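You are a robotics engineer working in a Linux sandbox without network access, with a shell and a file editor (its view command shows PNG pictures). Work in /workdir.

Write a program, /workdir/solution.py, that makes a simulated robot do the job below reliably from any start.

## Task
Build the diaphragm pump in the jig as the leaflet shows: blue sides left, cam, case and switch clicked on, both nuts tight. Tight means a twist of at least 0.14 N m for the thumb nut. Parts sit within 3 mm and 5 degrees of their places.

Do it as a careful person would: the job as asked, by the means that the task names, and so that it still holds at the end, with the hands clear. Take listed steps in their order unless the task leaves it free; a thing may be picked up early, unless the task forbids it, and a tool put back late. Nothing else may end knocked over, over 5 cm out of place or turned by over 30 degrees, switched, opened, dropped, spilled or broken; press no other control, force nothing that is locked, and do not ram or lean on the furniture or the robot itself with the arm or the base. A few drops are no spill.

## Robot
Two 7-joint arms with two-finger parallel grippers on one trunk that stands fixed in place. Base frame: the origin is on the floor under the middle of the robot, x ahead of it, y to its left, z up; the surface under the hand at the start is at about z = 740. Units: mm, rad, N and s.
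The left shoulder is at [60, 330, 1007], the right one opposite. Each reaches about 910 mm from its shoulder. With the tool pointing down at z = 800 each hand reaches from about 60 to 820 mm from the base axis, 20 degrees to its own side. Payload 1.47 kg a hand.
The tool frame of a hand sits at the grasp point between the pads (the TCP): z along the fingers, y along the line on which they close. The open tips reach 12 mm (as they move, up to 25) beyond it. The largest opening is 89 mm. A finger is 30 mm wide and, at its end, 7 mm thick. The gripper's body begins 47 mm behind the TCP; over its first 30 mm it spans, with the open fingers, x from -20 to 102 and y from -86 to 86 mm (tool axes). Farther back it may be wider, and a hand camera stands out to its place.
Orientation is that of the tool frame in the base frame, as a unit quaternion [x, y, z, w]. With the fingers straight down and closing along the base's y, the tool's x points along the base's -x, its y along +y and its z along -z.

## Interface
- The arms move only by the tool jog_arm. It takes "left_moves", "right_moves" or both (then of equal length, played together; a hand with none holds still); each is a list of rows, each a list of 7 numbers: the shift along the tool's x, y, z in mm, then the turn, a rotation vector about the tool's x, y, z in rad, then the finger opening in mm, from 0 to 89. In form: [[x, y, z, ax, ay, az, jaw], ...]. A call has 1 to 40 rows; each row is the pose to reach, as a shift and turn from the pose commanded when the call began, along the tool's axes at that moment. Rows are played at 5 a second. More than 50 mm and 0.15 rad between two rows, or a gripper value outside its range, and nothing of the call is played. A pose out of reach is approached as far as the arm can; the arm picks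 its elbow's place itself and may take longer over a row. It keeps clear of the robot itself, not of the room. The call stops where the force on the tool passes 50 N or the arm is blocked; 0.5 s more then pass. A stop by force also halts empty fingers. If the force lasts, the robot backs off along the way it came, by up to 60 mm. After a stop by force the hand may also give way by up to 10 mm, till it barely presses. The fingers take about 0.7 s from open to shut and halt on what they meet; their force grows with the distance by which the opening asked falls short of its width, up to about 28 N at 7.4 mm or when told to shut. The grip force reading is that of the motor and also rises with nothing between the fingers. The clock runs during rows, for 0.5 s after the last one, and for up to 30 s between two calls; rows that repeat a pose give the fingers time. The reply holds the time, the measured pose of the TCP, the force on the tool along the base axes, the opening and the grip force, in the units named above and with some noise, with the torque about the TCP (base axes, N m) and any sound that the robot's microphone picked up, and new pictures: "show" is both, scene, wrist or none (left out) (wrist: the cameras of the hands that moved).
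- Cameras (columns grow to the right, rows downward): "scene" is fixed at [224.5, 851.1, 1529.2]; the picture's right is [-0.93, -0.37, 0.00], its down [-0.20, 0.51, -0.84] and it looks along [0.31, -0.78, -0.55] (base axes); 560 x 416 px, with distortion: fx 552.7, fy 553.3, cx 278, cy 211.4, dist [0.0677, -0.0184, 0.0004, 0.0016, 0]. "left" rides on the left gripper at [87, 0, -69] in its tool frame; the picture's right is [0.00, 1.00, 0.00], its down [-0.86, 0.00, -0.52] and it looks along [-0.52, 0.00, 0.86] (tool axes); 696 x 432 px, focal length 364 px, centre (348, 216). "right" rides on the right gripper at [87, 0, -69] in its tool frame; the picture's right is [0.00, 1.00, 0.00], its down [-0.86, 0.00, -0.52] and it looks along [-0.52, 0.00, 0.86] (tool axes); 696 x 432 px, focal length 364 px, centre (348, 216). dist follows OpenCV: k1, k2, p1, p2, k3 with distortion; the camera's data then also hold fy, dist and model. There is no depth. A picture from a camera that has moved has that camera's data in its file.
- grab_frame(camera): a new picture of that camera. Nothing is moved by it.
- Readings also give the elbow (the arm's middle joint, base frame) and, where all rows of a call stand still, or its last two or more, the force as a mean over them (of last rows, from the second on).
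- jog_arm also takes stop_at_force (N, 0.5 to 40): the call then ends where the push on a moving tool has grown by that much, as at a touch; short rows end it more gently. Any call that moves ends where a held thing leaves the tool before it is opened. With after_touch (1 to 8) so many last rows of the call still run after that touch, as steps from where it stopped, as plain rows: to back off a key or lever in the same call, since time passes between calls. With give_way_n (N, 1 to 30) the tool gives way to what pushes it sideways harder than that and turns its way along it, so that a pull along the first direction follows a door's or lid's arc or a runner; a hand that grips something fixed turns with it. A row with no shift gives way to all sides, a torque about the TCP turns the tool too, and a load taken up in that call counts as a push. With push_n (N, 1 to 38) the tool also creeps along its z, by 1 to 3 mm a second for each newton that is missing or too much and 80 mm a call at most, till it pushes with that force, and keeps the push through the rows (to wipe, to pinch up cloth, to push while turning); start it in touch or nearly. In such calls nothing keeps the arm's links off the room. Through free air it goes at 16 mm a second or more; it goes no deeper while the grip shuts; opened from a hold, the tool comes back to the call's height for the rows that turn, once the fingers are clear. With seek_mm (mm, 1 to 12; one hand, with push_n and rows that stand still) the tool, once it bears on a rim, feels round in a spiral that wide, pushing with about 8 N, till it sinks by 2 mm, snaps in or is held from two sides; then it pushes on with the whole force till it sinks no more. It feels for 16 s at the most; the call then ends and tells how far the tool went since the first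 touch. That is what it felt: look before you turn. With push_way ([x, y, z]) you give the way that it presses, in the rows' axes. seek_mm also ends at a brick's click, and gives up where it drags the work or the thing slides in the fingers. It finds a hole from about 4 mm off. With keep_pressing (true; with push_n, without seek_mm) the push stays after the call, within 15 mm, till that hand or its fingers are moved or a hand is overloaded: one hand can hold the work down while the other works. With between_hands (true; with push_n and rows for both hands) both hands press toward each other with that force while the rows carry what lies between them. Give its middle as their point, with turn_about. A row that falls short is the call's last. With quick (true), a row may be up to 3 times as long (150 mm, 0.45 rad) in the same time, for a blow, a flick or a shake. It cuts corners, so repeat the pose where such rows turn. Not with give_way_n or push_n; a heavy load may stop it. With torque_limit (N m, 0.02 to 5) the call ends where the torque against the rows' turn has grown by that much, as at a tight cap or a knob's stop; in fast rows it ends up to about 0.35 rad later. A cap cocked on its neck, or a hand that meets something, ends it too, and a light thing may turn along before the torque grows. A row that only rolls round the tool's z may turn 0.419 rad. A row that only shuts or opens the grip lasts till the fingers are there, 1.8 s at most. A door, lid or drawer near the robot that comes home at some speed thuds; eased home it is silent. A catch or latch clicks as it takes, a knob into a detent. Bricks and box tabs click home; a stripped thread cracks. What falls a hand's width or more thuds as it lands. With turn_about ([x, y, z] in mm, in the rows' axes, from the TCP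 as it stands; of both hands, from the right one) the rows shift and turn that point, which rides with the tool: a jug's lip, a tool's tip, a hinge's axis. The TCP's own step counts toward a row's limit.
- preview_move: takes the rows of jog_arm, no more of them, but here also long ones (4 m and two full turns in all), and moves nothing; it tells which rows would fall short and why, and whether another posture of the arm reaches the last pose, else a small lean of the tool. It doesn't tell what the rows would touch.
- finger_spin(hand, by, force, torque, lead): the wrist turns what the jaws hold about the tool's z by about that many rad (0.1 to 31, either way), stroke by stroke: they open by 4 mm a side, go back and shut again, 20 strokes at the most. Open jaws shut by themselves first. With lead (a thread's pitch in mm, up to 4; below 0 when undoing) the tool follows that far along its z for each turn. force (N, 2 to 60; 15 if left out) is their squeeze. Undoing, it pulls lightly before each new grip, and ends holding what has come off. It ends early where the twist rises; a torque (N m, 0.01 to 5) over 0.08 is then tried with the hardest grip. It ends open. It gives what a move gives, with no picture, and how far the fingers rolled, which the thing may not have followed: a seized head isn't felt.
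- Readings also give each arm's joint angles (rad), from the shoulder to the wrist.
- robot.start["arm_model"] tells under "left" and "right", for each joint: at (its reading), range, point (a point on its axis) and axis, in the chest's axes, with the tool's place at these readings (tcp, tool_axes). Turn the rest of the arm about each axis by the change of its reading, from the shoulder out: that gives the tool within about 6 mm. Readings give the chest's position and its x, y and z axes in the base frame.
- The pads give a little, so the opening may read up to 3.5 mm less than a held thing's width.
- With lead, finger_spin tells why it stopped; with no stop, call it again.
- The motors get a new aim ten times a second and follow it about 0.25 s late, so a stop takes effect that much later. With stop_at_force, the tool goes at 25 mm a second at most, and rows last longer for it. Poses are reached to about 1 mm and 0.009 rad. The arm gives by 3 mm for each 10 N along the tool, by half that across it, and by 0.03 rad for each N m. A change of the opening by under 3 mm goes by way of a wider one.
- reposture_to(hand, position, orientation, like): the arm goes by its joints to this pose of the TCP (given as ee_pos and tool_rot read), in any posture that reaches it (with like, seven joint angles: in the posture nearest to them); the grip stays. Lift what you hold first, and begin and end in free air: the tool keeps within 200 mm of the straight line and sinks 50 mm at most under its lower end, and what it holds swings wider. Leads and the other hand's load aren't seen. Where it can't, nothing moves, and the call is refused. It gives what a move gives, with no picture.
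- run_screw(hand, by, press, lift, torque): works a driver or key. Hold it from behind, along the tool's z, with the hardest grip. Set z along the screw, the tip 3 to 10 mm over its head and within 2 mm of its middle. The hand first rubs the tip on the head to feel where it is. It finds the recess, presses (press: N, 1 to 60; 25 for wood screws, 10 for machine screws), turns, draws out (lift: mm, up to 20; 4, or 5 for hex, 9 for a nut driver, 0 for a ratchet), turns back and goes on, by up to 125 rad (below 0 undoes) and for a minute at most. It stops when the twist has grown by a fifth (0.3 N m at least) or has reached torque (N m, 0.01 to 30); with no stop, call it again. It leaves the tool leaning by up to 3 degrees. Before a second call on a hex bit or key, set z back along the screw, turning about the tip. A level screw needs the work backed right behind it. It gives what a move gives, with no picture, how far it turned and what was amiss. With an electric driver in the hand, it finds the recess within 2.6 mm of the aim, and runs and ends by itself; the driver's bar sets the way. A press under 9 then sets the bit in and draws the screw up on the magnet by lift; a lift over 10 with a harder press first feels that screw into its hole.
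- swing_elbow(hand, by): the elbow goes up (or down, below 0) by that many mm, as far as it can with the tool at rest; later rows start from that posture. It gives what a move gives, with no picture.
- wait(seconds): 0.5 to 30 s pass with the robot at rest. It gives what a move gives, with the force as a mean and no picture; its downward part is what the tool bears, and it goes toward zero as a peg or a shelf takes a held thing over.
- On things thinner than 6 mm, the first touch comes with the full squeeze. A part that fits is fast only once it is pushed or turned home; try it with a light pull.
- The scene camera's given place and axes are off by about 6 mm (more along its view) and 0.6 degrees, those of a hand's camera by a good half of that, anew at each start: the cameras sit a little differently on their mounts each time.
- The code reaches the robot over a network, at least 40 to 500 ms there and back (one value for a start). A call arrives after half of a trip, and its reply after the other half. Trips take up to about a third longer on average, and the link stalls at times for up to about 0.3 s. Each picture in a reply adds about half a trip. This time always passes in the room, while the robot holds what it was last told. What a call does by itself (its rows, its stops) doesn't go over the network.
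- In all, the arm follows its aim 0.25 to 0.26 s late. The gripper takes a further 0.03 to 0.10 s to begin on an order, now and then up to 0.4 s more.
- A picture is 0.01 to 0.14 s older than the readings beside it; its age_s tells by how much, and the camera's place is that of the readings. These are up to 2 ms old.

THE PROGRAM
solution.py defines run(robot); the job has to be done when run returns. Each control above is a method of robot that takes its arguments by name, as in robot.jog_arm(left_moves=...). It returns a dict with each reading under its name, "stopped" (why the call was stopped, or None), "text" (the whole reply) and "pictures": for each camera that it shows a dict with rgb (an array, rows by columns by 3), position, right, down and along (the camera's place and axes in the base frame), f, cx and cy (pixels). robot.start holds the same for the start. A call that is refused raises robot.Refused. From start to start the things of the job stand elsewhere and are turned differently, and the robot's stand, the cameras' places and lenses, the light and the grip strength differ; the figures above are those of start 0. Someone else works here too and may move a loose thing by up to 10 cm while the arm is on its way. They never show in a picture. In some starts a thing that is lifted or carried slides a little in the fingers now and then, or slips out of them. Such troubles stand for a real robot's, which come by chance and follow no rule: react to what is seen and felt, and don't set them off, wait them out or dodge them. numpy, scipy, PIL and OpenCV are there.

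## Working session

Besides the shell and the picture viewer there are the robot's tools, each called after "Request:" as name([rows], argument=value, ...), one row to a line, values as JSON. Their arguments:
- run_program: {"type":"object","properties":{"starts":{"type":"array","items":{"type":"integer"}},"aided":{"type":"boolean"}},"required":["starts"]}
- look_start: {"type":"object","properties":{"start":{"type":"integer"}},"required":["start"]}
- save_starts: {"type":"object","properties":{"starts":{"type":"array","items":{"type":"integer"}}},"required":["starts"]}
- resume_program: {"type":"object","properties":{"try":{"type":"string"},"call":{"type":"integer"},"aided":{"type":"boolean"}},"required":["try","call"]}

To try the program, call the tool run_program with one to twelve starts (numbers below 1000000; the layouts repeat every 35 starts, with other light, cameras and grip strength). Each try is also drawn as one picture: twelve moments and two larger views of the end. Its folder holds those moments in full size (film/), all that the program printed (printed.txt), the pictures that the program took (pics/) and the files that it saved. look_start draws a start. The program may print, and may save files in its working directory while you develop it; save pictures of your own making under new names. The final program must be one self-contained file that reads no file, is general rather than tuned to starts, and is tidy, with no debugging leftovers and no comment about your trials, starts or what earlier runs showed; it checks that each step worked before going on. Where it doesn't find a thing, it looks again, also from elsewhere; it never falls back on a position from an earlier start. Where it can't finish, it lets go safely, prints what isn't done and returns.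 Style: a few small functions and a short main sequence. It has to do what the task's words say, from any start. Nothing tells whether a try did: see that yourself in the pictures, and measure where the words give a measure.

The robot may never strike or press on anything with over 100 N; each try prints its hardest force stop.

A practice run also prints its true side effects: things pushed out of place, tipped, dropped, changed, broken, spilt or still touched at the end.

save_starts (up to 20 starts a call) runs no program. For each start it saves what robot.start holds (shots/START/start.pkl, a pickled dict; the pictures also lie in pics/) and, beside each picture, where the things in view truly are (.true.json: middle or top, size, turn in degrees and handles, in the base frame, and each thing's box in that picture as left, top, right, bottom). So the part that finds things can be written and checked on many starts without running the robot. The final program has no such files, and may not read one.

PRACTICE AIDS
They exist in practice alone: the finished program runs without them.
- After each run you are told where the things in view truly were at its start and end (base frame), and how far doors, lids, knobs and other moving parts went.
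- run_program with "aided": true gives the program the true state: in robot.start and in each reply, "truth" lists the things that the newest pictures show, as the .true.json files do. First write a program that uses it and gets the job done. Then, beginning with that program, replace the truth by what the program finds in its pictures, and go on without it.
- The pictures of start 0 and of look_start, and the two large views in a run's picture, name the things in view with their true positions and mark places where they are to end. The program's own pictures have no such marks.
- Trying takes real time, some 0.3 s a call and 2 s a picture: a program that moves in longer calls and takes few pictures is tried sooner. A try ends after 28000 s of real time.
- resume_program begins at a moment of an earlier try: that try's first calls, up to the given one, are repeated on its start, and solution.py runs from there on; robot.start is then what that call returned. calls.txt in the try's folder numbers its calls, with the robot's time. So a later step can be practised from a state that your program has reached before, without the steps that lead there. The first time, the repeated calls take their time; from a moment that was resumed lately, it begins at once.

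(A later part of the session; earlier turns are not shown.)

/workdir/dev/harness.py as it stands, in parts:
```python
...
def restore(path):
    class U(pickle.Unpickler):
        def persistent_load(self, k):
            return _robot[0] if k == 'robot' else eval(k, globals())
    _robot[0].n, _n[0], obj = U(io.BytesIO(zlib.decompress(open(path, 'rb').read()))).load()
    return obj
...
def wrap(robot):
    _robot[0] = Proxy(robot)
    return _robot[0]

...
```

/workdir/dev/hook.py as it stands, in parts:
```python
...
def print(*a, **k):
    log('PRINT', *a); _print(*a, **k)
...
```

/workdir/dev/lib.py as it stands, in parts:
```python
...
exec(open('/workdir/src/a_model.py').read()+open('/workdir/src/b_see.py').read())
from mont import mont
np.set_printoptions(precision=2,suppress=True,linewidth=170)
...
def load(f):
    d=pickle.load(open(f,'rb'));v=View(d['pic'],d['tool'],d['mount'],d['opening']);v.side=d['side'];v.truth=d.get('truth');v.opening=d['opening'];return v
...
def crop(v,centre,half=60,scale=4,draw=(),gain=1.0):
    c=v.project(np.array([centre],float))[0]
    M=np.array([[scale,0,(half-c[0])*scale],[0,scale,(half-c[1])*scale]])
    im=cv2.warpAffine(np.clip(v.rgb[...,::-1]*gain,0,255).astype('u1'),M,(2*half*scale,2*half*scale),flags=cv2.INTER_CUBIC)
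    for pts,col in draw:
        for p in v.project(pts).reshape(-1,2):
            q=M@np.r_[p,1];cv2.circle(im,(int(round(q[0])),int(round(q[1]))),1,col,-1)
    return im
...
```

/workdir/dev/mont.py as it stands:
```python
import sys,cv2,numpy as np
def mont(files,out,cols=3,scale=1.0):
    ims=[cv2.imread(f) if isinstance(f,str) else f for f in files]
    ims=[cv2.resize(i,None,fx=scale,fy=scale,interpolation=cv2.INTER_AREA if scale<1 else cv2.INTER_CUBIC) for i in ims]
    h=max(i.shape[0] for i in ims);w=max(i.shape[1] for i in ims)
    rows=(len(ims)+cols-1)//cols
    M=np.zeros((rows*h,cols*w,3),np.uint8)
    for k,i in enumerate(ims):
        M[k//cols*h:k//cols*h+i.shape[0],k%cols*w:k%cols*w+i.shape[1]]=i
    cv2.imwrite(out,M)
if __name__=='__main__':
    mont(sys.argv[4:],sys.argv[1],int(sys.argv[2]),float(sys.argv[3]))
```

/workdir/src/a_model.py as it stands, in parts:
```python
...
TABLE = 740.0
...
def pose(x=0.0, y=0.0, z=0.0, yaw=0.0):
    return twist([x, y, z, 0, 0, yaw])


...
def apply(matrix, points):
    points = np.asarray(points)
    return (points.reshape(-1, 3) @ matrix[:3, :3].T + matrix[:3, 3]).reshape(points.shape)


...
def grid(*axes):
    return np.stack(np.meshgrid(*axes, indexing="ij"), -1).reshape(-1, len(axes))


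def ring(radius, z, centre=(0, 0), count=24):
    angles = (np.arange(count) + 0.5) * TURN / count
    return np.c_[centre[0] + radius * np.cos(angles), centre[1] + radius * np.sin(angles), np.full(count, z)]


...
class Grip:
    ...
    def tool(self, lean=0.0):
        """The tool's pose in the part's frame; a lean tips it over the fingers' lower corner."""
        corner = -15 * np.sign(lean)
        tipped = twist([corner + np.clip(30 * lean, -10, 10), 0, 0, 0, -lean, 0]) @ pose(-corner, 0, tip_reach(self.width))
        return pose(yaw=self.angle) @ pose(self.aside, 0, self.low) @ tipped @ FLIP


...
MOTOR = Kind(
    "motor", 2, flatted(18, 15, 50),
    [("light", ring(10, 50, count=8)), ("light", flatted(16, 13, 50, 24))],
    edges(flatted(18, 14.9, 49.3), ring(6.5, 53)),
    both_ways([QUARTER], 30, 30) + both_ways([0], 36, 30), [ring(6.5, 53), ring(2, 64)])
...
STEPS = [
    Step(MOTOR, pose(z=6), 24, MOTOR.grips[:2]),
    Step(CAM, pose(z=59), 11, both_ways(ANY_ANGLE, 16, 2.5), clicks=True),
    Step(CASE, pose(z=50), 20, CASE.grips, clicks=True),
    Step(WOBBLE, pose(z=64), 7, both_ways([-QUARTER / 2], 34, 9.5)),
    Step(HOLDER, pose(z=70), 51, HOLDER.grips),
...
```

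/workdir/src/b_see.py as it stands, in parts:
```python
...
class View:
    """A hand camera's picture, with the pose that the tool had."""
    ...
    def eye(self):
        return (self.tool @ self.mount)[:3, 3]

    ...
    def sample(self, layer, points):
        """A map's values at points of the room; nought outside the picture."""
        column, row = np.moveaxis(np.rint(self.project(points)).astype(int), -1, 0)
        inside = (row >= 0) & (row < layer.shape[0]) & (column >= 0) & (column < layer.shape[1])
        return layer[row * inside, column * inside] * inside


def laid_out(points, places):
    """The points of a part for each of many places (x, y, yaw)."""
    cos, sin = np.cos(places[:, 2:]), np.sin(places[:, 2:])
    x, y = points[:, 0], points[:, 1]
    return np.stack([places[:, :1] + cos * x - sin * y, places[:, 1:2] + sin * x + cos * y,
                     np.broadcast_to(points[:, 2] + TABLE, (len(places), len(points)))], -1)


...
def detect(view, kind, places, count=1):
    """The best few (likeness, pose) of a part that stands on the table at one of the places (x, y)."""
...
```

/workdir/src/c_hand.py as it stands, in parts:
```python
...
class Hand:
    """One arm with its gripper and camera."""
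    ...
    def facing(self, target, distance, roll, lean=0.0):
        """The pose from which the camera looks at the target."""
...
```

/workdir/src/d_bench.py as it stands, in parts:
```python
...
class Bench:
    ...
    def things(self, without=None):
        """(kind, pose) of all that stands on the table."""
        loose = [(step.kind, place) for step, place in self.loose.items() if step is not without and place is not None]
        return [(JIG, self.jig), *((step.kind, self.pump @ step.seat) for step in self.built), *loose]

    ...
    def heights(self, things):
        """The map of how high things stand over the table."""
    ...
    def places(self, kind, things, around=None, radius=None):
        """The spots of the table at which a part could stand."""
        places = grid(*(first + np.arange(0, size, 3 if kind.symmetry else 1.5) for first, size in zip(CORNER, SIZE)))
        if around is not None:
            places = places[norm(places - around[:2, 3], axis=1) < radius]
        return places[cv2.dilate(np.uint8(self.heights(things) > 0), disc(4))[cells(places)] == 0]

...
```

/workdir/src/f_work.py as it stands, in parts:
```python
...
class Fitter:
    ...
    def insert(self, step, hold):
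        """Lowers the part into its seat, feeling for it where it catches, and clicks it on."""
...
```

View /workdir/view/b.png

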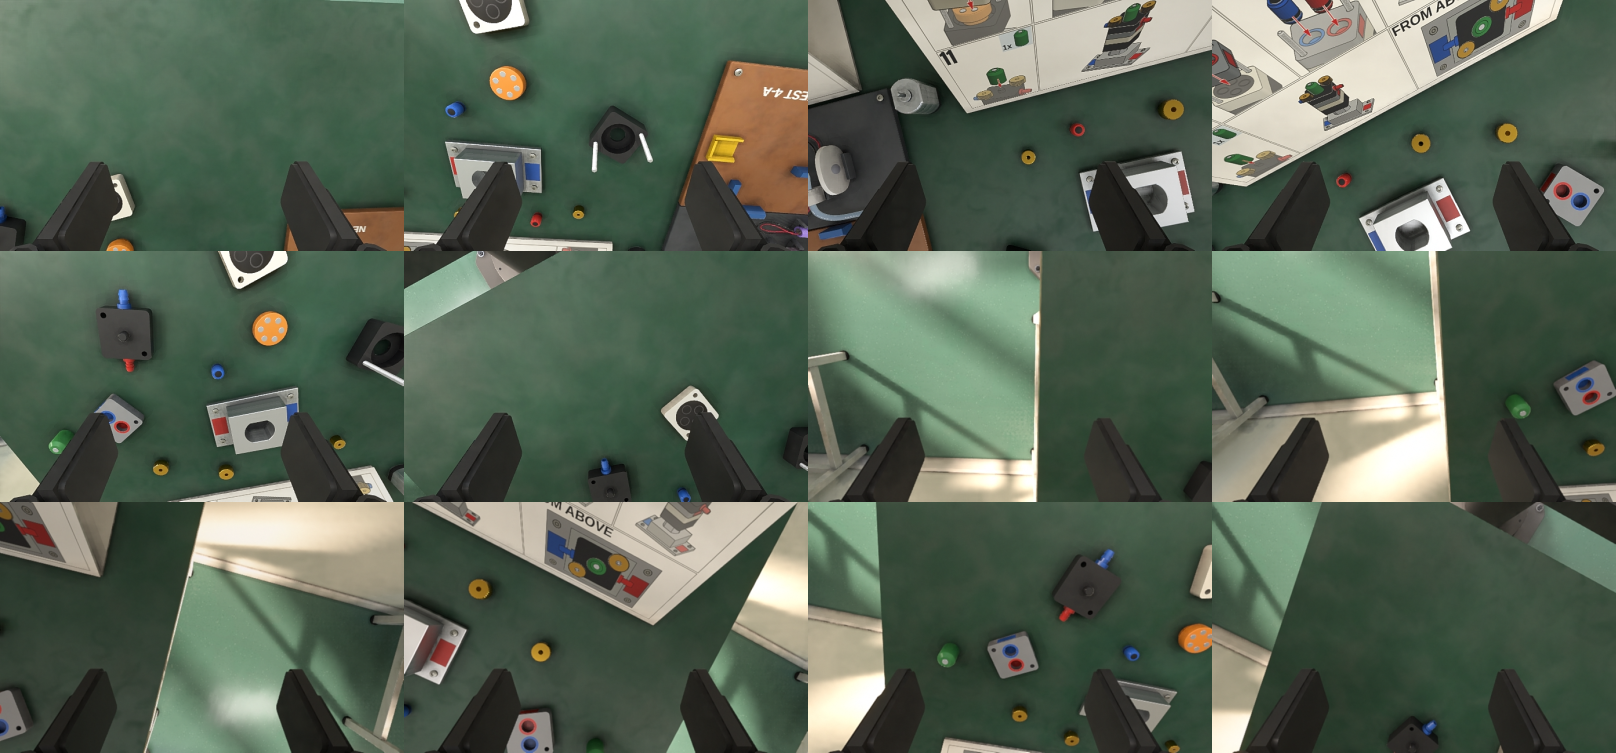

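```bash
cd /workdir; export OMP_NUM_THREADS=1 OPENBLAS_NUM_THREADS=1; cat > /tmp/z.py <<'E'
exec(open('/workdir/dev/lib.py').read())
exec(open('src/c_hand.py').read())
class R: start=pickle.load(open(f'shots/0/start.pkl','rb'))
hands=[Hand(R,x) for x in('left','right')]
pic=R.start['pictures']['left']
base=View(pic,np.eye(4),hands[0].mount,89)
G=grid(np.arange(330,851,10.),np.arange(-400,381,10.))
def cover(S,d,rad,h):
    n=np.zeros(len(G));lo=1e9
    for H in hands:
        for x,y,r,l in S:
            base.tool=H.facing(np.array([x,y*H.sign,TABLE]),d,r,l);lo=min(lo,base.tool[2,3])
            P=laid_out(np.r_[ring(rad,h,count=12),[[0,0,h]]],np.c_[G,np.zeros(len(G))])
            n+=base.sample(base.clear,P).all(1)
    return n.reshape(53,-1),lo
ims=[]
old=((370, 260, 0.25, -0.3), (580, 260, 0.25, -0.1), (770, 250, 3, 0.5),(770, 70, 3, 0.5), (580, 70, 0.25, -0.1), (370, 70, 0.25, -0.3))
A=((470,240,.15,-.3),(610,240,.15,-.2),(740,240,.15,-.1),(700,240,3.1,.5),(690,30,2.8,.5),(720,50,.15,-.1),(600,40,.15,-.2),(470,40,.15,-.3))
B=((480,220,.15,-.3),(660,220,.15,-.2),(700,220,3.1,.5),(680,30,2.8,.5),(570,40,2.8,.4),(690,40,.15,-.1),(500,40,.15,-.3))
for S,d in ((old,260),(A,300),(B,320)):
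    for rad,h in((15,15),(45,15),(65,20)):
        n,lo=cover(S,d,rad,h);print(d,rad,round(lo),[(n<k).mean().round(3) for k in(1,2,3)])
        ims.append(cv2.resize(cv2.applyColorMap(np.uint8(np.clip(n,0,5)*51),cv2.COLORMAP_TURBO)[::-1,::-1],None,fx=5,fy=5,interpolation=0))
mont(ims,'view/a.png',3,1)
E
python /tmp/z.py; sed -n 1,42p runs/024_start20/log.txt | grep -v view | cut -c1-200; tail -4 runs/024_start27/log.txt;  grep -v view runs/024_start13/log.txt | tail -22 | cut -c1-330
```

```text
260 15 897 [np.float64(0.039), np.float64(0.259), np.float64(0.659)]
260 45 897 [np.float64(0.196), np.float64(0.657), np.float64(0.954)]
260 65 897 [np.float64(0.418), np.float64(0.914), np.float64(0.999)]
300 15 932 [np.float64(0.006), np.float64(0.154), np.float64(0.274)]
300 45 932 [np.float64(0.055), np.float64(0.309), np.float64(0.512)]
300 65 932 [np.float64(0.154), np.float64(0.513), np.float64(0.779)]
320 15 951 [np.float64(0.01), np.float64(0.179), np.float64(0.279)]
320 45 951 [np.float64(0.075), np.float64(0.32), np.float64(0.444)]
320 65 951 [np.float64(0.175), np.float64(0.469), np.float64(0.68)]
[57] calibrate right [660.02  75.41 739.31   0.    -0.    -0.01] [-2.14 -1.52  3.83  1.23 -5.08  7.52] 0.63
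[80] calibrate left [660.09  75.32 739.32   0.    -0.    -0.  ] [-1.39 -0.1  -5.38  2.93 -1.48 -7.44] 0.59
== saved step0 at call 80
[80] plan motor left [446.99 216.84  -1.34] roll 0.52 lean 0.0 cost 0.66 goal False
[83] hover [ 0.03  0.28  0.01 -0.   -0.   -0.02] [0.62, 0.63]
   #84 t177 jog_arm left {'stop_at_force': 6} pos [447.3 217.8 846.4] F [-0.4  0.2  0. ] T [-0.01 -0.02  0.  ] w 42.6 g 0.0 | 
   #85 t180 jog_arm left {'stop_at_force': 6} pos [447.5 218.  795. ] F [ 0.4 -0.1 -1.1] T [-0.01  0.    0.04] w 42.6 g 0.1 | 
[89] taken [ 0.12 -0.39  0.01  0.    0.    0.  ] 0.41 30.1
[92] carried 0 0.85 30.1
   #97 t197 jog_arm left {'stop_at_force': 4} pos [659.9  74.3 800.8] F [ 0.7  0.  -1.3] T [0.01 0.02 0.  ] w 30.1 g 27.7 | 
[97] lowered [ 0.11 -1.48 -0.29  0.   -0.   -0.  ] []
[105] inspect [-1.03 -0.35 -2.12 -0.22  1.3  -0.35] 0.51
PRINT Stopped: the motor does not sit right.
   view 25 right call 81
[81] hover [0. 0. 0. 0. 0. 0.] [0.0]
   view 26 right call 84
PRINT Stopped: there is no room to take hold of the motor.
   #369 t924 jog_arm right {'stop_at_force': 6} pos [652.1 -98.8 768. ] F [-0.1 -0.4  0. ] T [-0.02 -0.03 -0.02] w 34.4 g 0.1 | 
[372] taken [ 0.26  0.25 -0.01 -0.    0.   -0.  ] 0.47 22.1
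[375] carried 0 0.97 22.1
   #376 t937 jog_arm right {'stop_at_force': 3} pos [460.  -14.2 767.9] F [ 0.3 -0.8  0.4] T [-0.02 -0.03  0.  ] w 22.1 g 23.1 | stopped in row 6 (right hand): the force on the tool changed by as much as was asked; the commanded pose now lies on the row's line, as far along as the tool got
[378] plan thumb nut left [459.94 -14.58   0.1 ] roll 1.6 lean 0.0 cost 3.12 goal False
[382] hover [ 0.21 -0.7  -0.01 -0.    0.    0.  ] [0.71, 0.58]
   #383 t958 jog_arm left {'stop_at_force': 6} pos [461.3 -15.9 786.7] F [-0.2 -0.2 -0.2] T [0.01 0.01 0.  ] w 35.1 g 0.0 | 
   #384 t959 jog_arm left {'stop_at_force': 6} pos [460.8 -15.8 771.7] F [-0.3  0.6 -0.2] T [-0.03 -0.04  0.  ] w 35.1 g 0.1 | 
[390] taken [-0.11  0.81  0.   -0.    0.    0.  ] 0.47 22.0
[393] carried 0 0.97 22.0
   #398 t979 jog_arm left {'stop_at_force': 4} pos [679.3   6.  893.3] F [-0.6 -0.1  0.1] T [0.01 0.   0.02] w 22.0 g 22.9 | stopped in row 4 (left hand): the force on the tool changed by as much as was asked; the commanded pose now lies on the row's line, as far along as the tool got
[398] lowered [-0.28 -0.53  9.1  -0.01 -0.   -0.01] []
   #399 t996 jog_arm left {'push_n': 8, 'seek_mm': 4} pos [680.    4.4 888.4] F [ 2.  -0.2  8.2] T [ 0.   -0.07 -0.01] w 22.0 g 23.2 | the left tool went since the first touch: [0.2, -1.4, -4.9]
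   #400 t998 jog_arm left {'stop_at_force': 4} pos [680.7   5.9 888.5] F [1.1 0.7 0.9] T [-0.02 -0.02  0.04] w 22.0 g 23.5 | stopped in row 3 (left hand): the force on the tool changed by as much as was asked; the commanded pose now lies on the row's line, as far along as the tool got
[400] lowered [ 1.35 -0.54  4.3  -0.   -0.01 -0.  ] []
   #401 t1015 finger_spin left {'by': 13, 'lead': 0.8, 'torque': 0.26} pos [680.8   5.6 885.8] F [-0.1 -0.2  0. ] T [-0.05  0.02 -0.01] w 0.0 g 19.1 | heard: thud fingers rolled: 1.047 strokes: 1 stopped: the grip shut on nothing
   #403 t1019 finger_spin left {'by': 13, 'lead': 0.8, 'torque': 0.26} pos [680.    7.7 886.4] F [-0.6  0.4  0.1] T [ 0.02 -0.02 -0.03] w 0.0 g 18.7 | fingers rolled: 0.0 strokes: 0 stopped: the jaws are shut, and hold nothing
   #404 t1021 finger_spin left {'by': 13, 'lead': 0.8, 'torque': 0.26} pos [680.    7.7 886.4] F [-0.8  0.  -0.4] T [0.01 0.   0.03] w 0.0 g 18.5 | fingers rolled: 0.0 strokes: 0 stopped: the jaws are shut, and hold nothing
   #405 t1023 finger_spin left {'by': 13, 'lead': 0.8, 'torque': 0.26} pos [680.    7.7 886.4] F [ 0.6 -0.2  0.9] T [ 0.01  0.01 -0.03] w 0.0 g 18.8 | fingers rolled: 0.0 strokes: 0 stopped: the jaws are shut, and hold nothing
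   #406 t1026 finger_spin left {'by': 13, 'lead': 0.8, 'torque': 0.26} pos [680.    7.6 886.4] F [ 0.4 -0.2  0.4] T [ 0.    0.01 -0.02] w 0.0 g 18.5 | fingers rolled: 0.0 strokes: 0 stopped: the jaws are shut, and hold nothing
   #407 t1028 finger_spin left {'by': 13, 'lead': 0.8, 'torque': 0.26} pos [680.    7.6 886.4] F [ 0.  -0.6 -0.4] T [0.   0.01 0.03] w 0.0 g 18.8 | fingers rolled: 0.0 strokes: 0 stopped: the jaws are shut, and hold nothing
PRINT Stopped: the thumb nut does not get tight.
```

View /workdir/view/a.png

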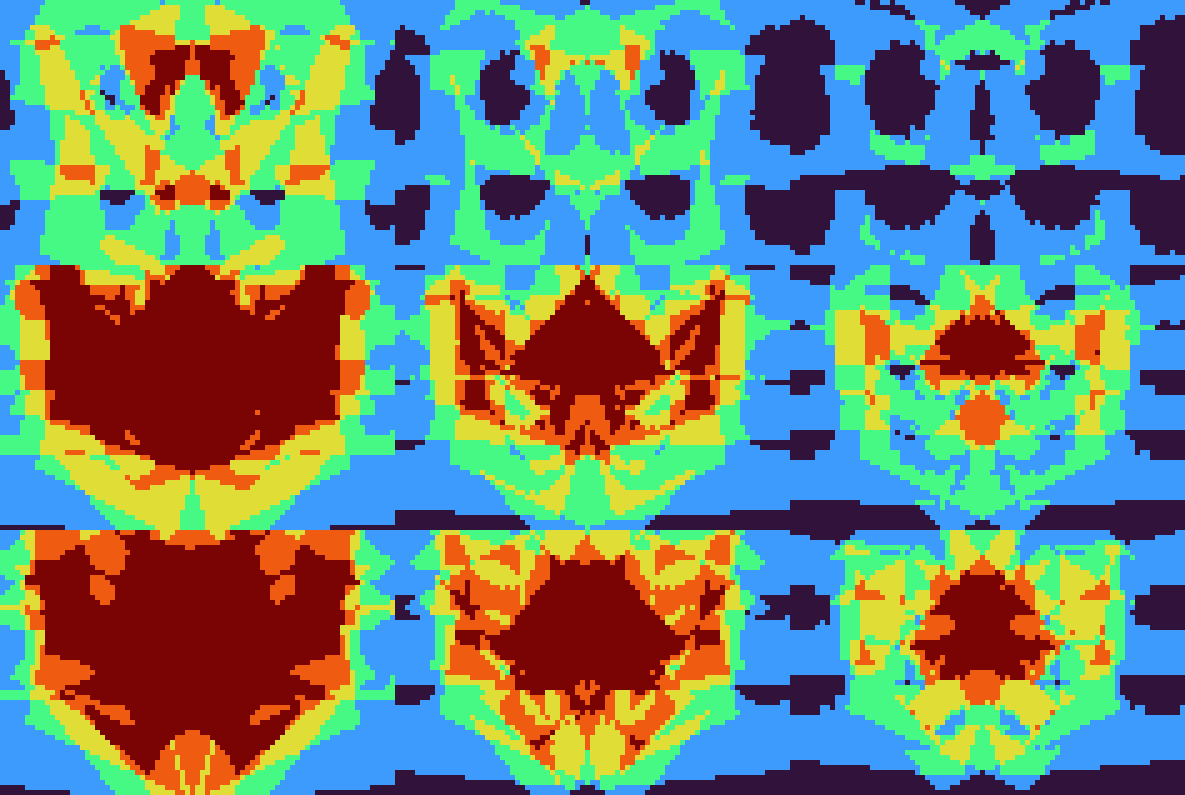

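```bash
cd /workdir; for s in 0 3 17 13; do echo "=== $s"; awk '/saved step9/,/saved step11/' runs/024_start$s/log.txt | grep -E "taken|lowered|spin|seek|inspect" | sed 's/; the commanded.*//; s/stopped in row . (.* hand)://; s/.by.: 13, .lead.: 0.8, .torque.: 0.26//' | cut -c1-250 | head -16; done; ls runs/024_start13/film; tail -12 runs/024_start13/calls.txt | cut -c1-200
```

```text
=== 0
[322] taken [ 0.11 -0.13 -0.02  0.    0.    0.  ] 0.59 21.3
[327] lowered [ 0.07  0.49  4.68  0.    0.   -0.  ] []
   #328 t658 finger_spin right {} pos [640.8  -4.4 887.3] F [-0.3 -0.7  0.1] T [-0.01  0.02  0.  ] w 32.5 g 0.0 | fingers rolled: 13.003 strokes: 5
   #331 t708 finger_spin right {} pos [642.7  -5.4 886.3] F [ 0.1 -0.2 -0.1] T [-0.01  0.01 -0.03] w 32.4 g 0.1 | fingers rolled: 13.003 strokes: 5
   #336 t766 finger_spin right {} pos [642.3  -4.6 885.5] F [-0.6  0.4  1.2] T [-0.02  0.   -0.02] w 32.8 g 0.0 | fingers rolled: 12.235 strokes: 6 stopped: the twist at the wrist rose to the torque asked for
[344] inspect [ 0.94  0.34  0.12  1.13 -3.59 -1.13] 0.7
[352] taken [-0.17  0.02 -0.01  0.    0.   -0.  ] 0.56 21.1
[360] lowered [ 0.61 -0.41  4.79  0.    0.   -0.  ] []
   #361 t844 finger_spin right {} pos [678.7 -44.8 887.1] F [ 0.7 -0.7  0.4] T [0.   0.02 0.01] w 32.4 g 0.0 | fingers rolled: 13.003 strokes: 5
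   #363 t892 finger_spin right {} pos [677.5 -44.4 885.6] F [-0.6  0.1 -0.7] T [ 0.03 -0.02  0.  ] w 32.4 g 0.0 | fingers rolled: 13.003 strokes: 5
   #368 t951 finger_spin right {} pos [678.2 -45.6 886. ] F [-0.4  0.2  0.5] T [-0.02  0.03 -0.04] w 32.4 g 0.1 | fingers rolled: 12.147 strokes: 6 stopped: the twist at the wrist rose to the torque asked for
[376] inspect [-1.16 -0.67 -0.19  1.57 -2.8  -1.13] 0.68
=== 3
[337] taken [ 0.14 -0.26  0.02 -0.   -0.   -0.  ] 0.56 22.1
[342] lowered [ 0.32 -0.9   4.72 -0.01 -0.   -0.  ] []
   #343 t660 finger_spin left {} pos [592.7  44.9 888. ] F [0.4 0.  0.3] T [0.01 0.   0.04] w 33.0 g 0.1 | fingers rolled: 13.003 strokes: 5
   #345 t708 finger_spin left {} pos [590.9  45.7 886.2] F [-0.3  1.2  0. ] T [0.01 0.02 0.02] w 32.9 g 0.0 | fingers rolled: 13.003 strokes: 5
   #349 t764 finger_spin left {} pos [592.3  45.3 883.5] F [ 0.4  0.9 -0.4] T [0.   0.04 0.03] w 21.4 g 28.0 | fingers rolled: 12.06 strokes: 6 stopped: it has come off its thread and is still held
   #354 t783 finger_spin left {} pos [591.9  44.6 883.7] F [ 0.3 -0.3  0.1] T [ 0.   -0.01  0.  ] w 32.9 g 0.2 | fingers rolled: 1.03 strokes: 2 stopped: the twist at the wrist rose to the torque asked for
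[362] inspect [ 0.08 -0.71 -0.48 -0.22 -0.97 -0.87] 0.65
[372] taken [-0.63 -0.46 -0.05  0.    0.   -0.  ] 0.47 22.0
[380] lowered [ 0.75  0.14  4.55  0.   -0.   -0.01] []
   #381 t876 finger_spin right {} pos [628.5   6.6 886.7] F [ 0.1  0.2 -0.6] T [0.01 0.   0.04] w 32.2 g 0.1 | fingers rolled: 13.003 strokes: 5
   #383 t924 finger_spin right {} pos [628.2   5.2 885.3] F [-0.7  0.1  0.1] T [ 0.    0.06 -0.02] w 32.3 g 0.0 | fingers rolled: 13.003 strokes: 5
   #388 t982 finger_spin right {} pos [628.    5.5 884. ] F [ 0.  -0.1 -1.3] T [ 0.   -0.02  0.02] w 33.0 g 0.1 | fingers rolled: 12.235 strokes: 6 stopped: the twist at the wrist rose to the torque asked for
[396] inspect [ 0.27  0.39 -0.86 -0.09 -4.35 -0.87] 0.77
=== 17
[384] taken [ 0.13  0.04 -0.01  0.    0.    0.  ] 0.44 22.0
[392] lowered [-0.55  0.87  4.99 -0.    0.    0.  ] []
   #393 t765 finger_spin right {} pos [592.2  45.1 887.6] F [ 0.2  0.2 -0.2] T [-0.01 -0.01 -0.03] w 32.9 g 0.0 | fingers rolled: 13.003 strokes: 5
   #395 t814 finger_spin right {} pos [591.7  44.8 887.5] F [ 0.5 -0.6 -0.5] T [ 0.03 -0.01 -0.03] w 33.9 g 0.0 | fingers rolled: 13.003 strokes: 5
   #400 t871 finger_spin right {} pos [591.5  43.8 885.9] F [ 0.7 -0.2 -0.2] T [ 0.01  0.03 -0.03] w 33.5 g 0.1 | fingers rolled: 12.165 strokes: 6 stopped: the twist at the wrist rose to the torque asked for
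[408] inspect [ 0.64 -0.37 -1.22  1.02 -3.26  0.63] 0.64
[419] taken [-0.31  0.8  -0.04 -0.    0.   -0.  ] 0.51 22.1
[427] lowered [-0.49  0.07  4.66  0.   -0.   -0.  ] []
   #428 t967 finger_spin left {} pos [629.8   6.3 886.6] F [0.1 0.4 0.4] T [ 0.   -0.05  0.02] w 32.9 g 0.0 | fingers rolled: 13.003 strokes: 5
   #430 t1017 finger_spin left {} pos [628.4   6.3 885.9] F [-0.3  0.4 -0.4] T [-0.01 -0.01  0.  ] w 33.0 g 0.0 | fingers rolled: 13.003 strokes: 5
   #432 t1071 finger_spin left {} pos [628.7   7.1 885.3] F [ 0.8 -0.2 -0.3] T [-0.01  0.03  0.  ] w 33.7 g 0.1 | fingers rolled: 12.078 strokes: 6 stopped: the twist at the wrist rose to the torque asked for
[440] inspect [ 0.8   0.87 -0.08  0.02 -1.26  0.63] 0.67
=== 13
[341] taken [-0.65 -0.41 -0.01  0.   -0.   -0.  ] 0.5 21.6
[346] lowered [ 0.31  0.27  8.19 -0.   -0.01  0.  ] []
   #347 t736 jog_arm left {'push_n': 8, 'seek_mm': 4} pos [646.6  44.6 887.9] F [-3.6  1.7  7.9] T [ 0.12  0.13 -0.03] w 21.1 g 23.2 | the left tool went since the first touch: [4.3, -1.0, -0.7]
[348] lowered [ 1.6  -1.71  2.59 -0.    0.    0.  ] []
   #349 t786 finger_spin left {} pos [640.8  45.3 886.1] F [ 0.2 -0.1 -0.3] T [-0.01 -0.02  0.  ] w 32.9 g 0.1 | fingers rolled: 13.003 strokes: 5
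   #352 t835 finger_spin left {} pos [641.5  45.3 885. ] F [ 1.4 -0.7 -0.2] T [0.01 0.02 0.02] w 32.7 g 0.0 | fingers rolled: 13.003 strokes: 5
   #355 t892 finger_spin left {} pos [641.6  45.1 884. ] F [ 1.   0.1 -0.6] T [-0.03  0.    0.01] w 32.7 g 0.1 | fingers rolled: 12.235 strokes: 6 stopped: the twist at the wrist rose to the torque asked for
[363] inspect [ 0.08  0.26 -0.56  1.19 -1.61  0.91] 0.76
[372] taken [ 0.26  0.25 -0.01 -0.    0.   -0.  ] 0.47 22.1
[390] taken [-0.11  0.81  0.   -0.    0.    0.  ] 0.47 22.0
[398] lowered [-0.28 -0.53  9.1  -0.01 -0.   -0.01] []
   #399 t996 jog_arm left {'push_n': 8, 'seek_mm': 4} pos [680.    4.4 888.4] F [ 2.  -0.2  8.2] T [ 0.   -0.07 -0.01] w 22.0 g 23.2 | the left tool went since the first touch: [0.2, -1.4, -4.9]
[400] lowered [ 1.35 -0.54  4.3  -0.   -0.01 -0.  ] []
   #401 t1015 finger_spin left {} pos [680.8   5.6 885.8] F [-0.1 -0.2  0. ] T [-0.05  0.02 -0.01] w 0.0 g 19.1 | heard: thud fingers rolled: 1.047 strokes: 1 stopped: the grip shut on nothing
   #403 t1019 finger_spin left {} pos [680.    7.7 886.4] F [-0.6  0.4  0.1] T [ 0.02 -0.02 -0.03] w 0.0 g 18.7 | fingers rolled: 0.0 strokes: 0 stopped: the jaws are shut, and hold nothing
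   #404 t1021 finger_spin left {} pos [680.    7.7 886.4] F [-0.8  0.  -0.4] T [0.01 0.   0.03] w 0.0 g 18.5 | fingers rolled: 0.0 strokes: 0 stopped: the jaws are shut, and hold nothing
00_0s.png
01_51s.png
02_80s.png
03_123s.png
04_160s.png
05_232s.png
06_292s.png
07_418s.png
08_524s.png
09_737s.png
10_892s.png
11_1036s.png
397 977.1 s jog_arm
398 978.6 s jog_arm
399 996.0 s jog_arm
400 997.5 s jog_arm
401 1015.0 s finger_spin
402 1016.1 s jog_arm
403 1018.7 s finger_spin
404 1021.0 s finger_spin
405 1023.2 s finger_spin
406 1025.5 s finger_spin
407 1027.8 s finger_spin
408 1036.2 s jog_arm
```

```bash
cd /workdir; for s in 0 3 17 13; do echo "=== $s"; grep -E "plan|lowered|seek|inspect|pressed|PRINT|left the tool|carried -?[1-9]" runs/024_start$s/log.txt | sed 's/; the commanded.*//; s/stopped in row . (.* hand)://; s/pos .*|//; s/ roll.*goal//' | awk '/plan/{printf "\n%s %s %s:", $3,$4,$5; next}{$1="";printf "%s", $0}' | sed 's/\(lowered \[[^ ]* *[^ ]* *[^ ]* *[^ ]*\) [^]]*\]/\1]/g' | cut -c1-330; echo; done
```

```text
=== 0

motor left [715.06: lowered [ 0.34 -0.31 0.02] [] inspect [-0.15 0.09 -0.95 -0.94 0.53 -1.75] 0.44
cam left [753.65:
cam right [: lowered [ 0.03 0.05 0.18] ['snap'] inspect [ 0.04 0.41 0.42 0.24 -0.42 -1.75] 0.52
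crank case left: lowered [ 0.31 0.08 1.06] [] pressed [ 0.75 0.24 -0.14 0. 0. -0. ] ['snap'] inspect [ 0.37 0.56 -0.03 -0.53 0.13 -2.23] 0.68
wobble plate right: lowered [-0.08 0.13 0.25 0.] [] inspect [-0.18 1.06 1.1 1.19 0.07 -2.23] 0.74
diaphragm holder right: lowered [ 0.21 0.43 0.4] [] inspect [ 0.54 1.1 0.45 -0.51 0.15 -1.72] 0.64
valve plate right: t430 jog_arm right {} stopped in row 11 (right hand): the held thing left the tool FAILED right goal [661.22 -23.76 891.36] roll 0.48697962316457655 tilt 0.0004183059553201747 at [ 740.1 -137.3 897.7] 2.7533788892954703 0.016497815422460732 joints [-0.14, 1.48, 1.36, 0.754, -1.354, 1.492, 0.12] -> [-0.059, 1.3
valve plate right: lowered [-0.82 -0.35 -1.39 0.01] [] inspect [-0.29 0.62 0.54 0.96 0.83 -1.46] 0.54
blue inlet valve: lowered [-0.08 1.19 0.36 0.] [] inspect [-0.17 1.63 0.15 -0.28 0.2 -1.47] 0.94
red outlet valve: lowered [-0.4 0.54 -0.3 0.01] [] inspect [-0.59 1.56 0.46 0.52 0.07 -1.47] 0.83
pump head right: lowered [-0.03 -0.36 -0.04 0.01] [] inspect [-0.17 0.07 0.09 -0.24 0.08 -1.13] 0.62
thumb nut right: lowered [ 0.07 0.49 4.68] [] inspect [ 0.94 0.34 0.12 1.13 -3.59 -1.13] 0.7
thumb nut right: lowered [ 0.61 -0.41 4.79] [] inspect [-1.16 -0.67 -0.19 1.57 -2.8 -1.13] 0.68
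pressure switch right: lowered [-0.09 0.17 1.21 0.01] [] pressed [ 0.32 0.14 0.11 0. -0. -0. ] ['snap'] inspect [ 0.03 0.13 0.78 -0.48 -0.53 -1.13] 0.79 The pump is built.

=== 3

motor left [708.37: carried -13 0.8 29.6 Trying again: the motor slid in the fingers.
motor left [707.31: lowered [ 0.66 0.11 -0.05] [] inspect [ 0.17 0.3 -0.81 -0.15 0.7 0.2 ] 0.6
cam left [747.21: lowered [-0.19 0.16 -0.54 -0.] ['snap'] inspect [ 0.9 0.29 -0.02 0.67 -2.36 0.2 ] 0.59
crank case left: lowered [ 0.42 -0.36 0.2] ['snap'] inspect [ 0.61 0.04 -0.63 -0.12 -0.95 -0.18] 0.78
wobble plate left: lowered [-0.43 -0.09 0.06 -0.] [] inspect [ 0.65 -0.2 -0.01 -0.87 -0.41 -0.18] 0.75
diaphragm holder left: lowered [-0.82 -0.9 0.37 0.] [] inspect [-0.38 -0.41 -0.16 0.39 -0.75 0.23] 0.78
valve plate left: lowered [ 0.23 -0.22 0.16] [] inspect [-0.14 -0.34 -0.24 0.41 -0.57 -0.28] 0.75
blue inlet valve: lowered [ 0.13 -0.19 -0.53] [] inspect [ 0.46 -0.47 -0.44 -0.2 0.06 -0.28] 0.75
red outlet valve: lowered [ 0.26 -0.77 -0.42] [] inspect [-0.39 0.02 0.15 -0.15 0.37 -0.28] 0.79
pump head right:
pump head left: lowered [-0.28 0.6 0.05 0.] [] inspect [-0.1 0.3 -0.45 0.57 -0.69 -0.88] 0.7
thumb nut left: lowered [ 0.32 -0.9 4.72] [] inspect [ 0.08 -0.71 -0.48 -0.22 -0.97 -0.87] 0.65
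thumb nut right: lowered [ 0.75 0.14 4.55] [] inspect [ 0.27 0.39 -0.86 -0.09 -4.35 -0.87] 0.77
pressure switch right: lowered [ 0.38 0.64 6.79] [] t1027 jog_arm right {'push_n': 8, 'seek_mm': 4} the right tool went since the first touch: [-2.0, -3.1, -6.7] heard: snap it sank and bears again, or is held from two sides lowered [-0.41 -0.86 -0.01 -0.01] ['snap'] inspect [-0.32 -0.25 -0.49 0.61 -0.8 -0.87] 0.81 The pump is b

=== 17

motor right [: lowered [ 0.29 0.7 -0.04] [] inspect [ 0.54 -0.4 -1.57 0.13 0.36 0.71] 0.53
cam left [533.53: lowered [ 0.4 -0.65 8.74] [] t250 jog_arm left {'push_n': 8, 'seek_mm': 4} the left tool went since the first touch: [-0.5, 0.7, -8.1] heard: snap it sank and bears again, or is held from two sides lowered [ 0.18 -0.19 0.34] ['snap'] inspect [ 0.22 -0.34 0.68 1.08 -0.35 0.71] 0.6
crank case left: lowered [-0.5 0.57 1.21 -0.] [] pressed [-0.11 0.17 0.21 -0. 0. -0. ] ['snap'] inspect [ 0.45 0.05 -0.28 0.09 0.3 1.17] 0.69
wobble plate left: lowered [ 0.59 -0.93 6.13] [] t458 jog_arm left {'push_n': 8, 'seek_mm': 4} the left tool went since the first touch: [-1.0, 1.5, -5.6] it sank and bears again, or is held from two sides lowered [ 0.45 -0.32 0.33] [] inspect [ 0.74 -0.46 1.24 -0.27 -1.54 1.17] 0.62
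diaphragm holder left: lowered [ 0.6 -0.1 0.37] [] inspect [ 0.83 0.12 0.75 -0.19 0.22 0.56] 0.76
valve plate right: lowered [-0.16 0.75 -0.09 -0.] [] inspect [ 0.87 -0.32 -0.68 -0.25 -0.34 0.78] 0.74
blue inlet valve: lowered [ 0.24 -0.19 0.13] [] inspect [ 0.62 -0.8 0.5 0.57 -0.34 0.78] 0.81
red outlet valve: lowered [ 0.36 -0.16 -0.01] [] inspect [ 0.9 -0.79 0.5 0.26 0.13 0.78] 0.79
pump head right: lowered [-0.15 0.29 0.06 0.] [] inspect [ 0.62 -0.88 -0.62 0.2 -0.33 0.63] 0.68
thumb nut right: lowered [-0.55 0.87 4.99 -0.] [] inspect [ 0.64 -0.37 -1.22 1.02 -3.26 0.63] 0.64
thumb nut left: lowered [-0.49 0.07 4.66 0.] [] inspect [ 0.8 0.87 -0.08 0.02 -1.26 0.63] 0.67
pressure switch right: lowered [-0.33 0.56 0.91 0.] [] pressed [-0.78 1.05 0.01 0. 0. -0. ] ['snap'] inspect [ 0.64 -0.18 -1.19 -0.44 -1.35 0.63] 0.85 The pump is built.

=== 13

motor left [506.71: lowered [ 0.55 -0.81 -0.02] [] inspect [ 0.36 -0.34 -1.11 -0.37 0.23 -0.09] 0.52
cam left [790.57:
cam left [459.94: lowered [-0.15 0.51 0.76 0.] [] pressed [-0.27 0.18 -0.15 0. 0. 0. ] ['snap'] inspect [ 0.39 -0.18 -0.08 0.83 -0.93 -0.09] 0.52
crank case left: lowered [ 0.06 -0.59 0.27] ['snap'] inspect [ 0.21 0.32 -0.54 0.55 -0.23 0.77] 0.77
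wobble plate left: lowered [-0.36 -0.1 0.24 0.] [] inspect [-0.13 0.3 0.35 -0.05 0.11 0.77] 0.72
diaphragm holder left: lowered [ 0.21 -0.23 0.23] [] inspect [ 0.22 0.9 -0.12 0.89 -0.57 1.37] 0.69
valve plate right: t462 jog_arm right {} heard: thud stopped in row 10 (right hand): the held thing left the tool FAILED right goal [660.6 26.34 891.85] roll 0.5214039632784228 tilt 0.0060286126770897576 at [ 708.9 -166.6 898.6] 1.3216492623401415 0.004472072601072936 joints [-0.452, 1.597, 1.627, 1.145, -1.616, 1.613, -1.18] ->
valve plate right: lowered [ 0.25 -0.21 -0.12] [] inspect [ 1.21 0.66 -1.04 -0.65 -0.62 1.38] 0.63
blue inlet valve: lowered [ 0.14 0.4 -0.15] [] inspect [ 1.26 1.02 -0.11 1.33 0.02 1.37] 0.83
red outlet valve: carried -1 0.6 14.1 lowered [-0.07 0.66 -0.14 -0.] [] inspect [ 0.63 0.92 -0.89 0.15 0.2 1.37] 0.81
pump head right:
pump head left: lowered [-0.12 -0.12 0.1 0.] [] inspect [ 1.06 0.86 -0.27 0.7 -0.24 0.91] 0.7
thumb nut left: lowered [ 0.31 0.27 8.19] [] t736 jog_arm left {'push_n': 8, 'seek_mm': 4} the left tool went since the first touch: [4.3, -1.0, -0.7] lowered [ 1.6 -1.71 2.59] [] inspect [ 0.08 0.26 -0.56 1.19 -1.61 0.91] 0.76
thumb nut right:
thumb nut left: lowered [-0.28 -0.53 9.1 -0.01] [] t996 jog_arm left {'push_n': 8, 'seek_mm': 4} the left tool went since the first touch: [0.2, -1.4, -4.9] lowered [ 1.35 -0.54 4.3] [] Stopped: the thumb nut does not get tight.
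```

```bash
cd /workdir; export OMP_NUM_THREADS=1 OPENBLAS_NUM_THREADS=1; grep -B12 -A12 'PRINT Trying' runs/024_start0/log.txt | cut -c1-250; grep -B6 -A3 'PRINT Trying' runs/024_start3/log.txt | cut -c1-200;  tail -8 runs/024_start27/log.txt | cut -c1-200
```

```text
[210] inspect [ 0.54  1.1   0.45 -0.51  0.15 -1.72] 0.64
== done diaphragm holder, cpu 2
== saved step5 at call 210
[210] plan valve plate right [ 745.82 -146.84   -2.67] roll 2.93 lean 0.0 cost 2.9 goal False
   view 53 right call 213
[213] hover [-0.77  0.02  0.06 -0.   -0.    0.01] [0.77, 0.77]
   #214 t422 jog_arm right {'stop_at_force': 6} pos [ 746.6 -146.6  777.3] F [0.8 0.3 0.2] T [0. 0. 0.] w 64.9 g 0.2 | 
   #215 t424 jog_arm right {'stop_at_force': 6} pos [ 746.3 -146.9  765.6] F [-0.4 -0.9  0.5] T [ 0.01 -0.01 -0.03] w 64.9 g 0.0 | 
   view 54 right call 218
[218] taken [-0.32  0.01  0.24 -0.   -0.    0.  ] 0.83 52.2
   #219 t430 jog_arm right {} pos [ 740.1 -137.3  897.7] F [0.  0.2 0.2] T [-0.02  0.   -0.01] w 40.1 g 0.2 | stopped in row 11 (right hand): the held thing left the tool
TRAVEL FAILED right goal [661.22 -23.76 891.36] roll 0.48697962316457655 tilt 0.0004183059553201747 at [ 740.1 -137.3  897.7] 2.7533788892954703 0.016497815422460732 joints [-0.14, 1.48, 1.36, 0.754, -1.354, 1.492, 0.12] -> [-0.059, 1.311, 1.452, 0.6
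PRINT Trying again: the right hand was stopped on its way.
   view 55 right call 222
[222] plan valve plate right [ 739.64 -143.04   -2.66] roll 2.92 lean 0.0 cost 2.34 goal False
   view 56 right call 225
[225] hover [-0.2   0.09  0.09  0.   -0.    0.  ] [0.8, 0.8]
   #226 t443 jog_arm right {'stop_at_force': 6} pos [ 739.6 -142.6  777.6] F [-0.1 -0.8  0.4] T [ 0.02 -0.01  0.02] w 64.4 g 0.0 | 
   #227 t445 jog_arm right {'stop_at_force': 6} pos [ 739.4 -142.7  765.4] F [ 0.3 -0.4  1.2] T [ 0.01  0.02 -0.02] w 64.4 g 0.1 | 
   view 57 right call 230
[230] taken [ 0.01 -0.46  0.21 -0.   -0.   -0.  ] 0.77 51.9
   view 58 right call 234
[234] carried 0 0.74 51.9
   #239 t467 jog_arm right {'stop_at_force': 4} pos [660.1 -24.3 848.2] F [-0.4  0.2 -0.5] T [0.02 0.   0.01] w 51.9 g 27.8 | 
[239] lowered [-0.82 -0.35 -1.39  0.01  0.   -0.01] []
   #80 t177 jog_arm left {'stop_at_force': 6} pos [707.3  53.2 845.5] F [-0.2  0.1 -0.1] T [ 0.02  0.01 -0.01] w 42.8 g 0.1 | 
   #81 t180 jog_arm left {'stop_at_force': 6} pos [708.3  54.1 795.4] F [ 0.8  0.2 -0.5] T [0.   0.02 0.  ] w 42.8 g 0.0 | 
   view 26 left call 85
[85] taken [ 0.09  0.16 -0.05 -0.    0.   -0.  ] 0.63 29.6
   view 27 left call 88
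[88] carried -13 0.8 29.6
PRINT Trying again: the motor slid in the fingers.
   #90 t199 jog_arm left {'stop_at_force': 3} pos [706.3  53.3 799.8] F [ 0.2  0.1 -1.6] T [0.01 0.02 0.  ] w 29.6 g 27.9 | stopped in row 5 (left hand): the force on the tool changed by as much as wa
[92] plan motor left [707.31  53.18  -1.83] roll 0.15 lean 0.0 cost 1.87 goal False
   view 28 left call 95
   view 24 left call 77
[77] calibrate left [609.99  25.35 740.1    0.    -0.    -0.  ] [ 2.52  1.14 -3.98  3.15 -8.45  1.12] 0.64
== saved step0 at call 77
[77] plan motor right [ 597.5  -126.5    -0.14] roll 2.07 lean 0.0 cost 0.7 goal False
   view 25 right call 81
[81] hover [0. 0. 0. 0. 0. 0.] [0.0]
   view 26 right call 84
PRINT Stopped: there is no room to take hold of the motor.
```

```bash
cd /workdir; export OMP_NUM_THREADS=1 OPENBLAS_NUM_THREADS=1; cat > dev/rs.py <<'E'
import os,sys,glob,json
os.chdir('/tmp')
exec(''.join(open(f).read() for f in sorted(glob.glob('/workdir/src/*.py'))+['/workdir/dev/harness.py']))
def trace_(*a): print(*[round(float(x), 2) if isinstance(x, (float, np.floating)) else x for x in a])
class R_: start={};Refused=Exception
wrap(R_())
os.chdir('/workdir');sys.path.insert(0,'dev')
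_t=open('dev/lib.py').read();exec(_t[_t.index('from mont'):])
def state(run,name): return restore(glob.glob(f'runs/{run}/st_{name}_*.pkl')[0])
def vw(run,k,F=None):
    v=load(f'runs/{run}/v{k:03d}.pkl')
    if F: v.mount=[h for h in F.hands if h.side==v.side][0].mount
    return v
def chartpic(B):
    H=B.heights(B.things());return np.ascontiguousarray(np.dstack([np.clip(H*3,0,255),B.mat*90,np.clip(H,0,255)+(H>0)*60]).clip(0,255).astype('u1')[::-1,::-1])
E
cat > /tmp/z.py <<'E'
exec(open('/workdir/dev/rs.py').read())
run='024_start27';F=state(run,'step0');B=F.bench
for st,P in B.loose.items(): print(st.kind.name,None if P is None else P[:2,3])
V=[vw(run,k,F) for k in list(range(1,13))+[26]]
pl=B.places(MOTOR,B.things(STEPS[0]));ims=[]
for i,v in enumerate(V):
    for sc,P in detect(v,MOTOR,pl,2):
        print(i,round(sc,2),P[:2,3])
        if sc>.3: ims.append(crop(v,apply(P,(0,0,40)),60,3,[(apply(P,MOTOR.outline),(0,0,255))]))
for v in V:
    P=pose(645,150,740)
    if v.sample(v.clear,apply(P,MOTOR.outline)).all(): ims.append(crop(v,apply(P,(0,0,40)),60,3))
mont(ims+[cv2.resize(chartpic(B),(360,360))],'view/a.png',4,1)
E
python /tmp/z.py
```

```text
motor [ 597.5 -126.5]
cam [731.41 178.15]
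crank case [664.9  232.46]
wobble plate [772.68 230.35]
diaphragm holder [496.03  73.36]
valve plate [ 645.88 -101.1 ]
blue inlet valve [464.85 153.96]
red outlet valve [ 536.52 -202.77]
pump head [717.83  56.16]
thumb nut [505.75 -81.7 ]
thumb nut [ 549.94 -117.11]
pressure switch [ 504.3  -125.74]
0 0.16 [440.67  82.62]
0 0.09 [435.31  99.04]
1 0.26 [483.67 110.14]
1 0.2 [601.02  94.74]
2 0.25 [654.98  92.4 ]
2 0.22 [812.05 315.15]
3 0.3 [665.97 -67.3 ]
3 0.28 [650.71  59.23]
4 0.44 [567.46   7.58]
4 0.41 [748.55 127.79]
5 0.27 [454.38  88.78]
5 0.24 [448.99  68.98]
6 0.31 [ 462.9  -318.58]
6 0.3 [ 489.01 -318.52]
7 0.47 [ 597.5 -126.5]
7 0.43 [ 616.94 -114.68]
8 0.23 [ 837.4  -313.38]
8 0.19 [ 899.9  -312.69]
9 0.3 [652.37  49.72]
9 0.23 [675.85 -85.83]
10 0.41 [ 598.97 -108.51]
10 0.33 [ 748.71 -133.04]
11 0.23 [445.8  28. ]
11 0.15 [435.61  49.8 ]
12 0.56 [ 790.38 -229.58]
12 0.33 [ 718.9  -295.36]
```

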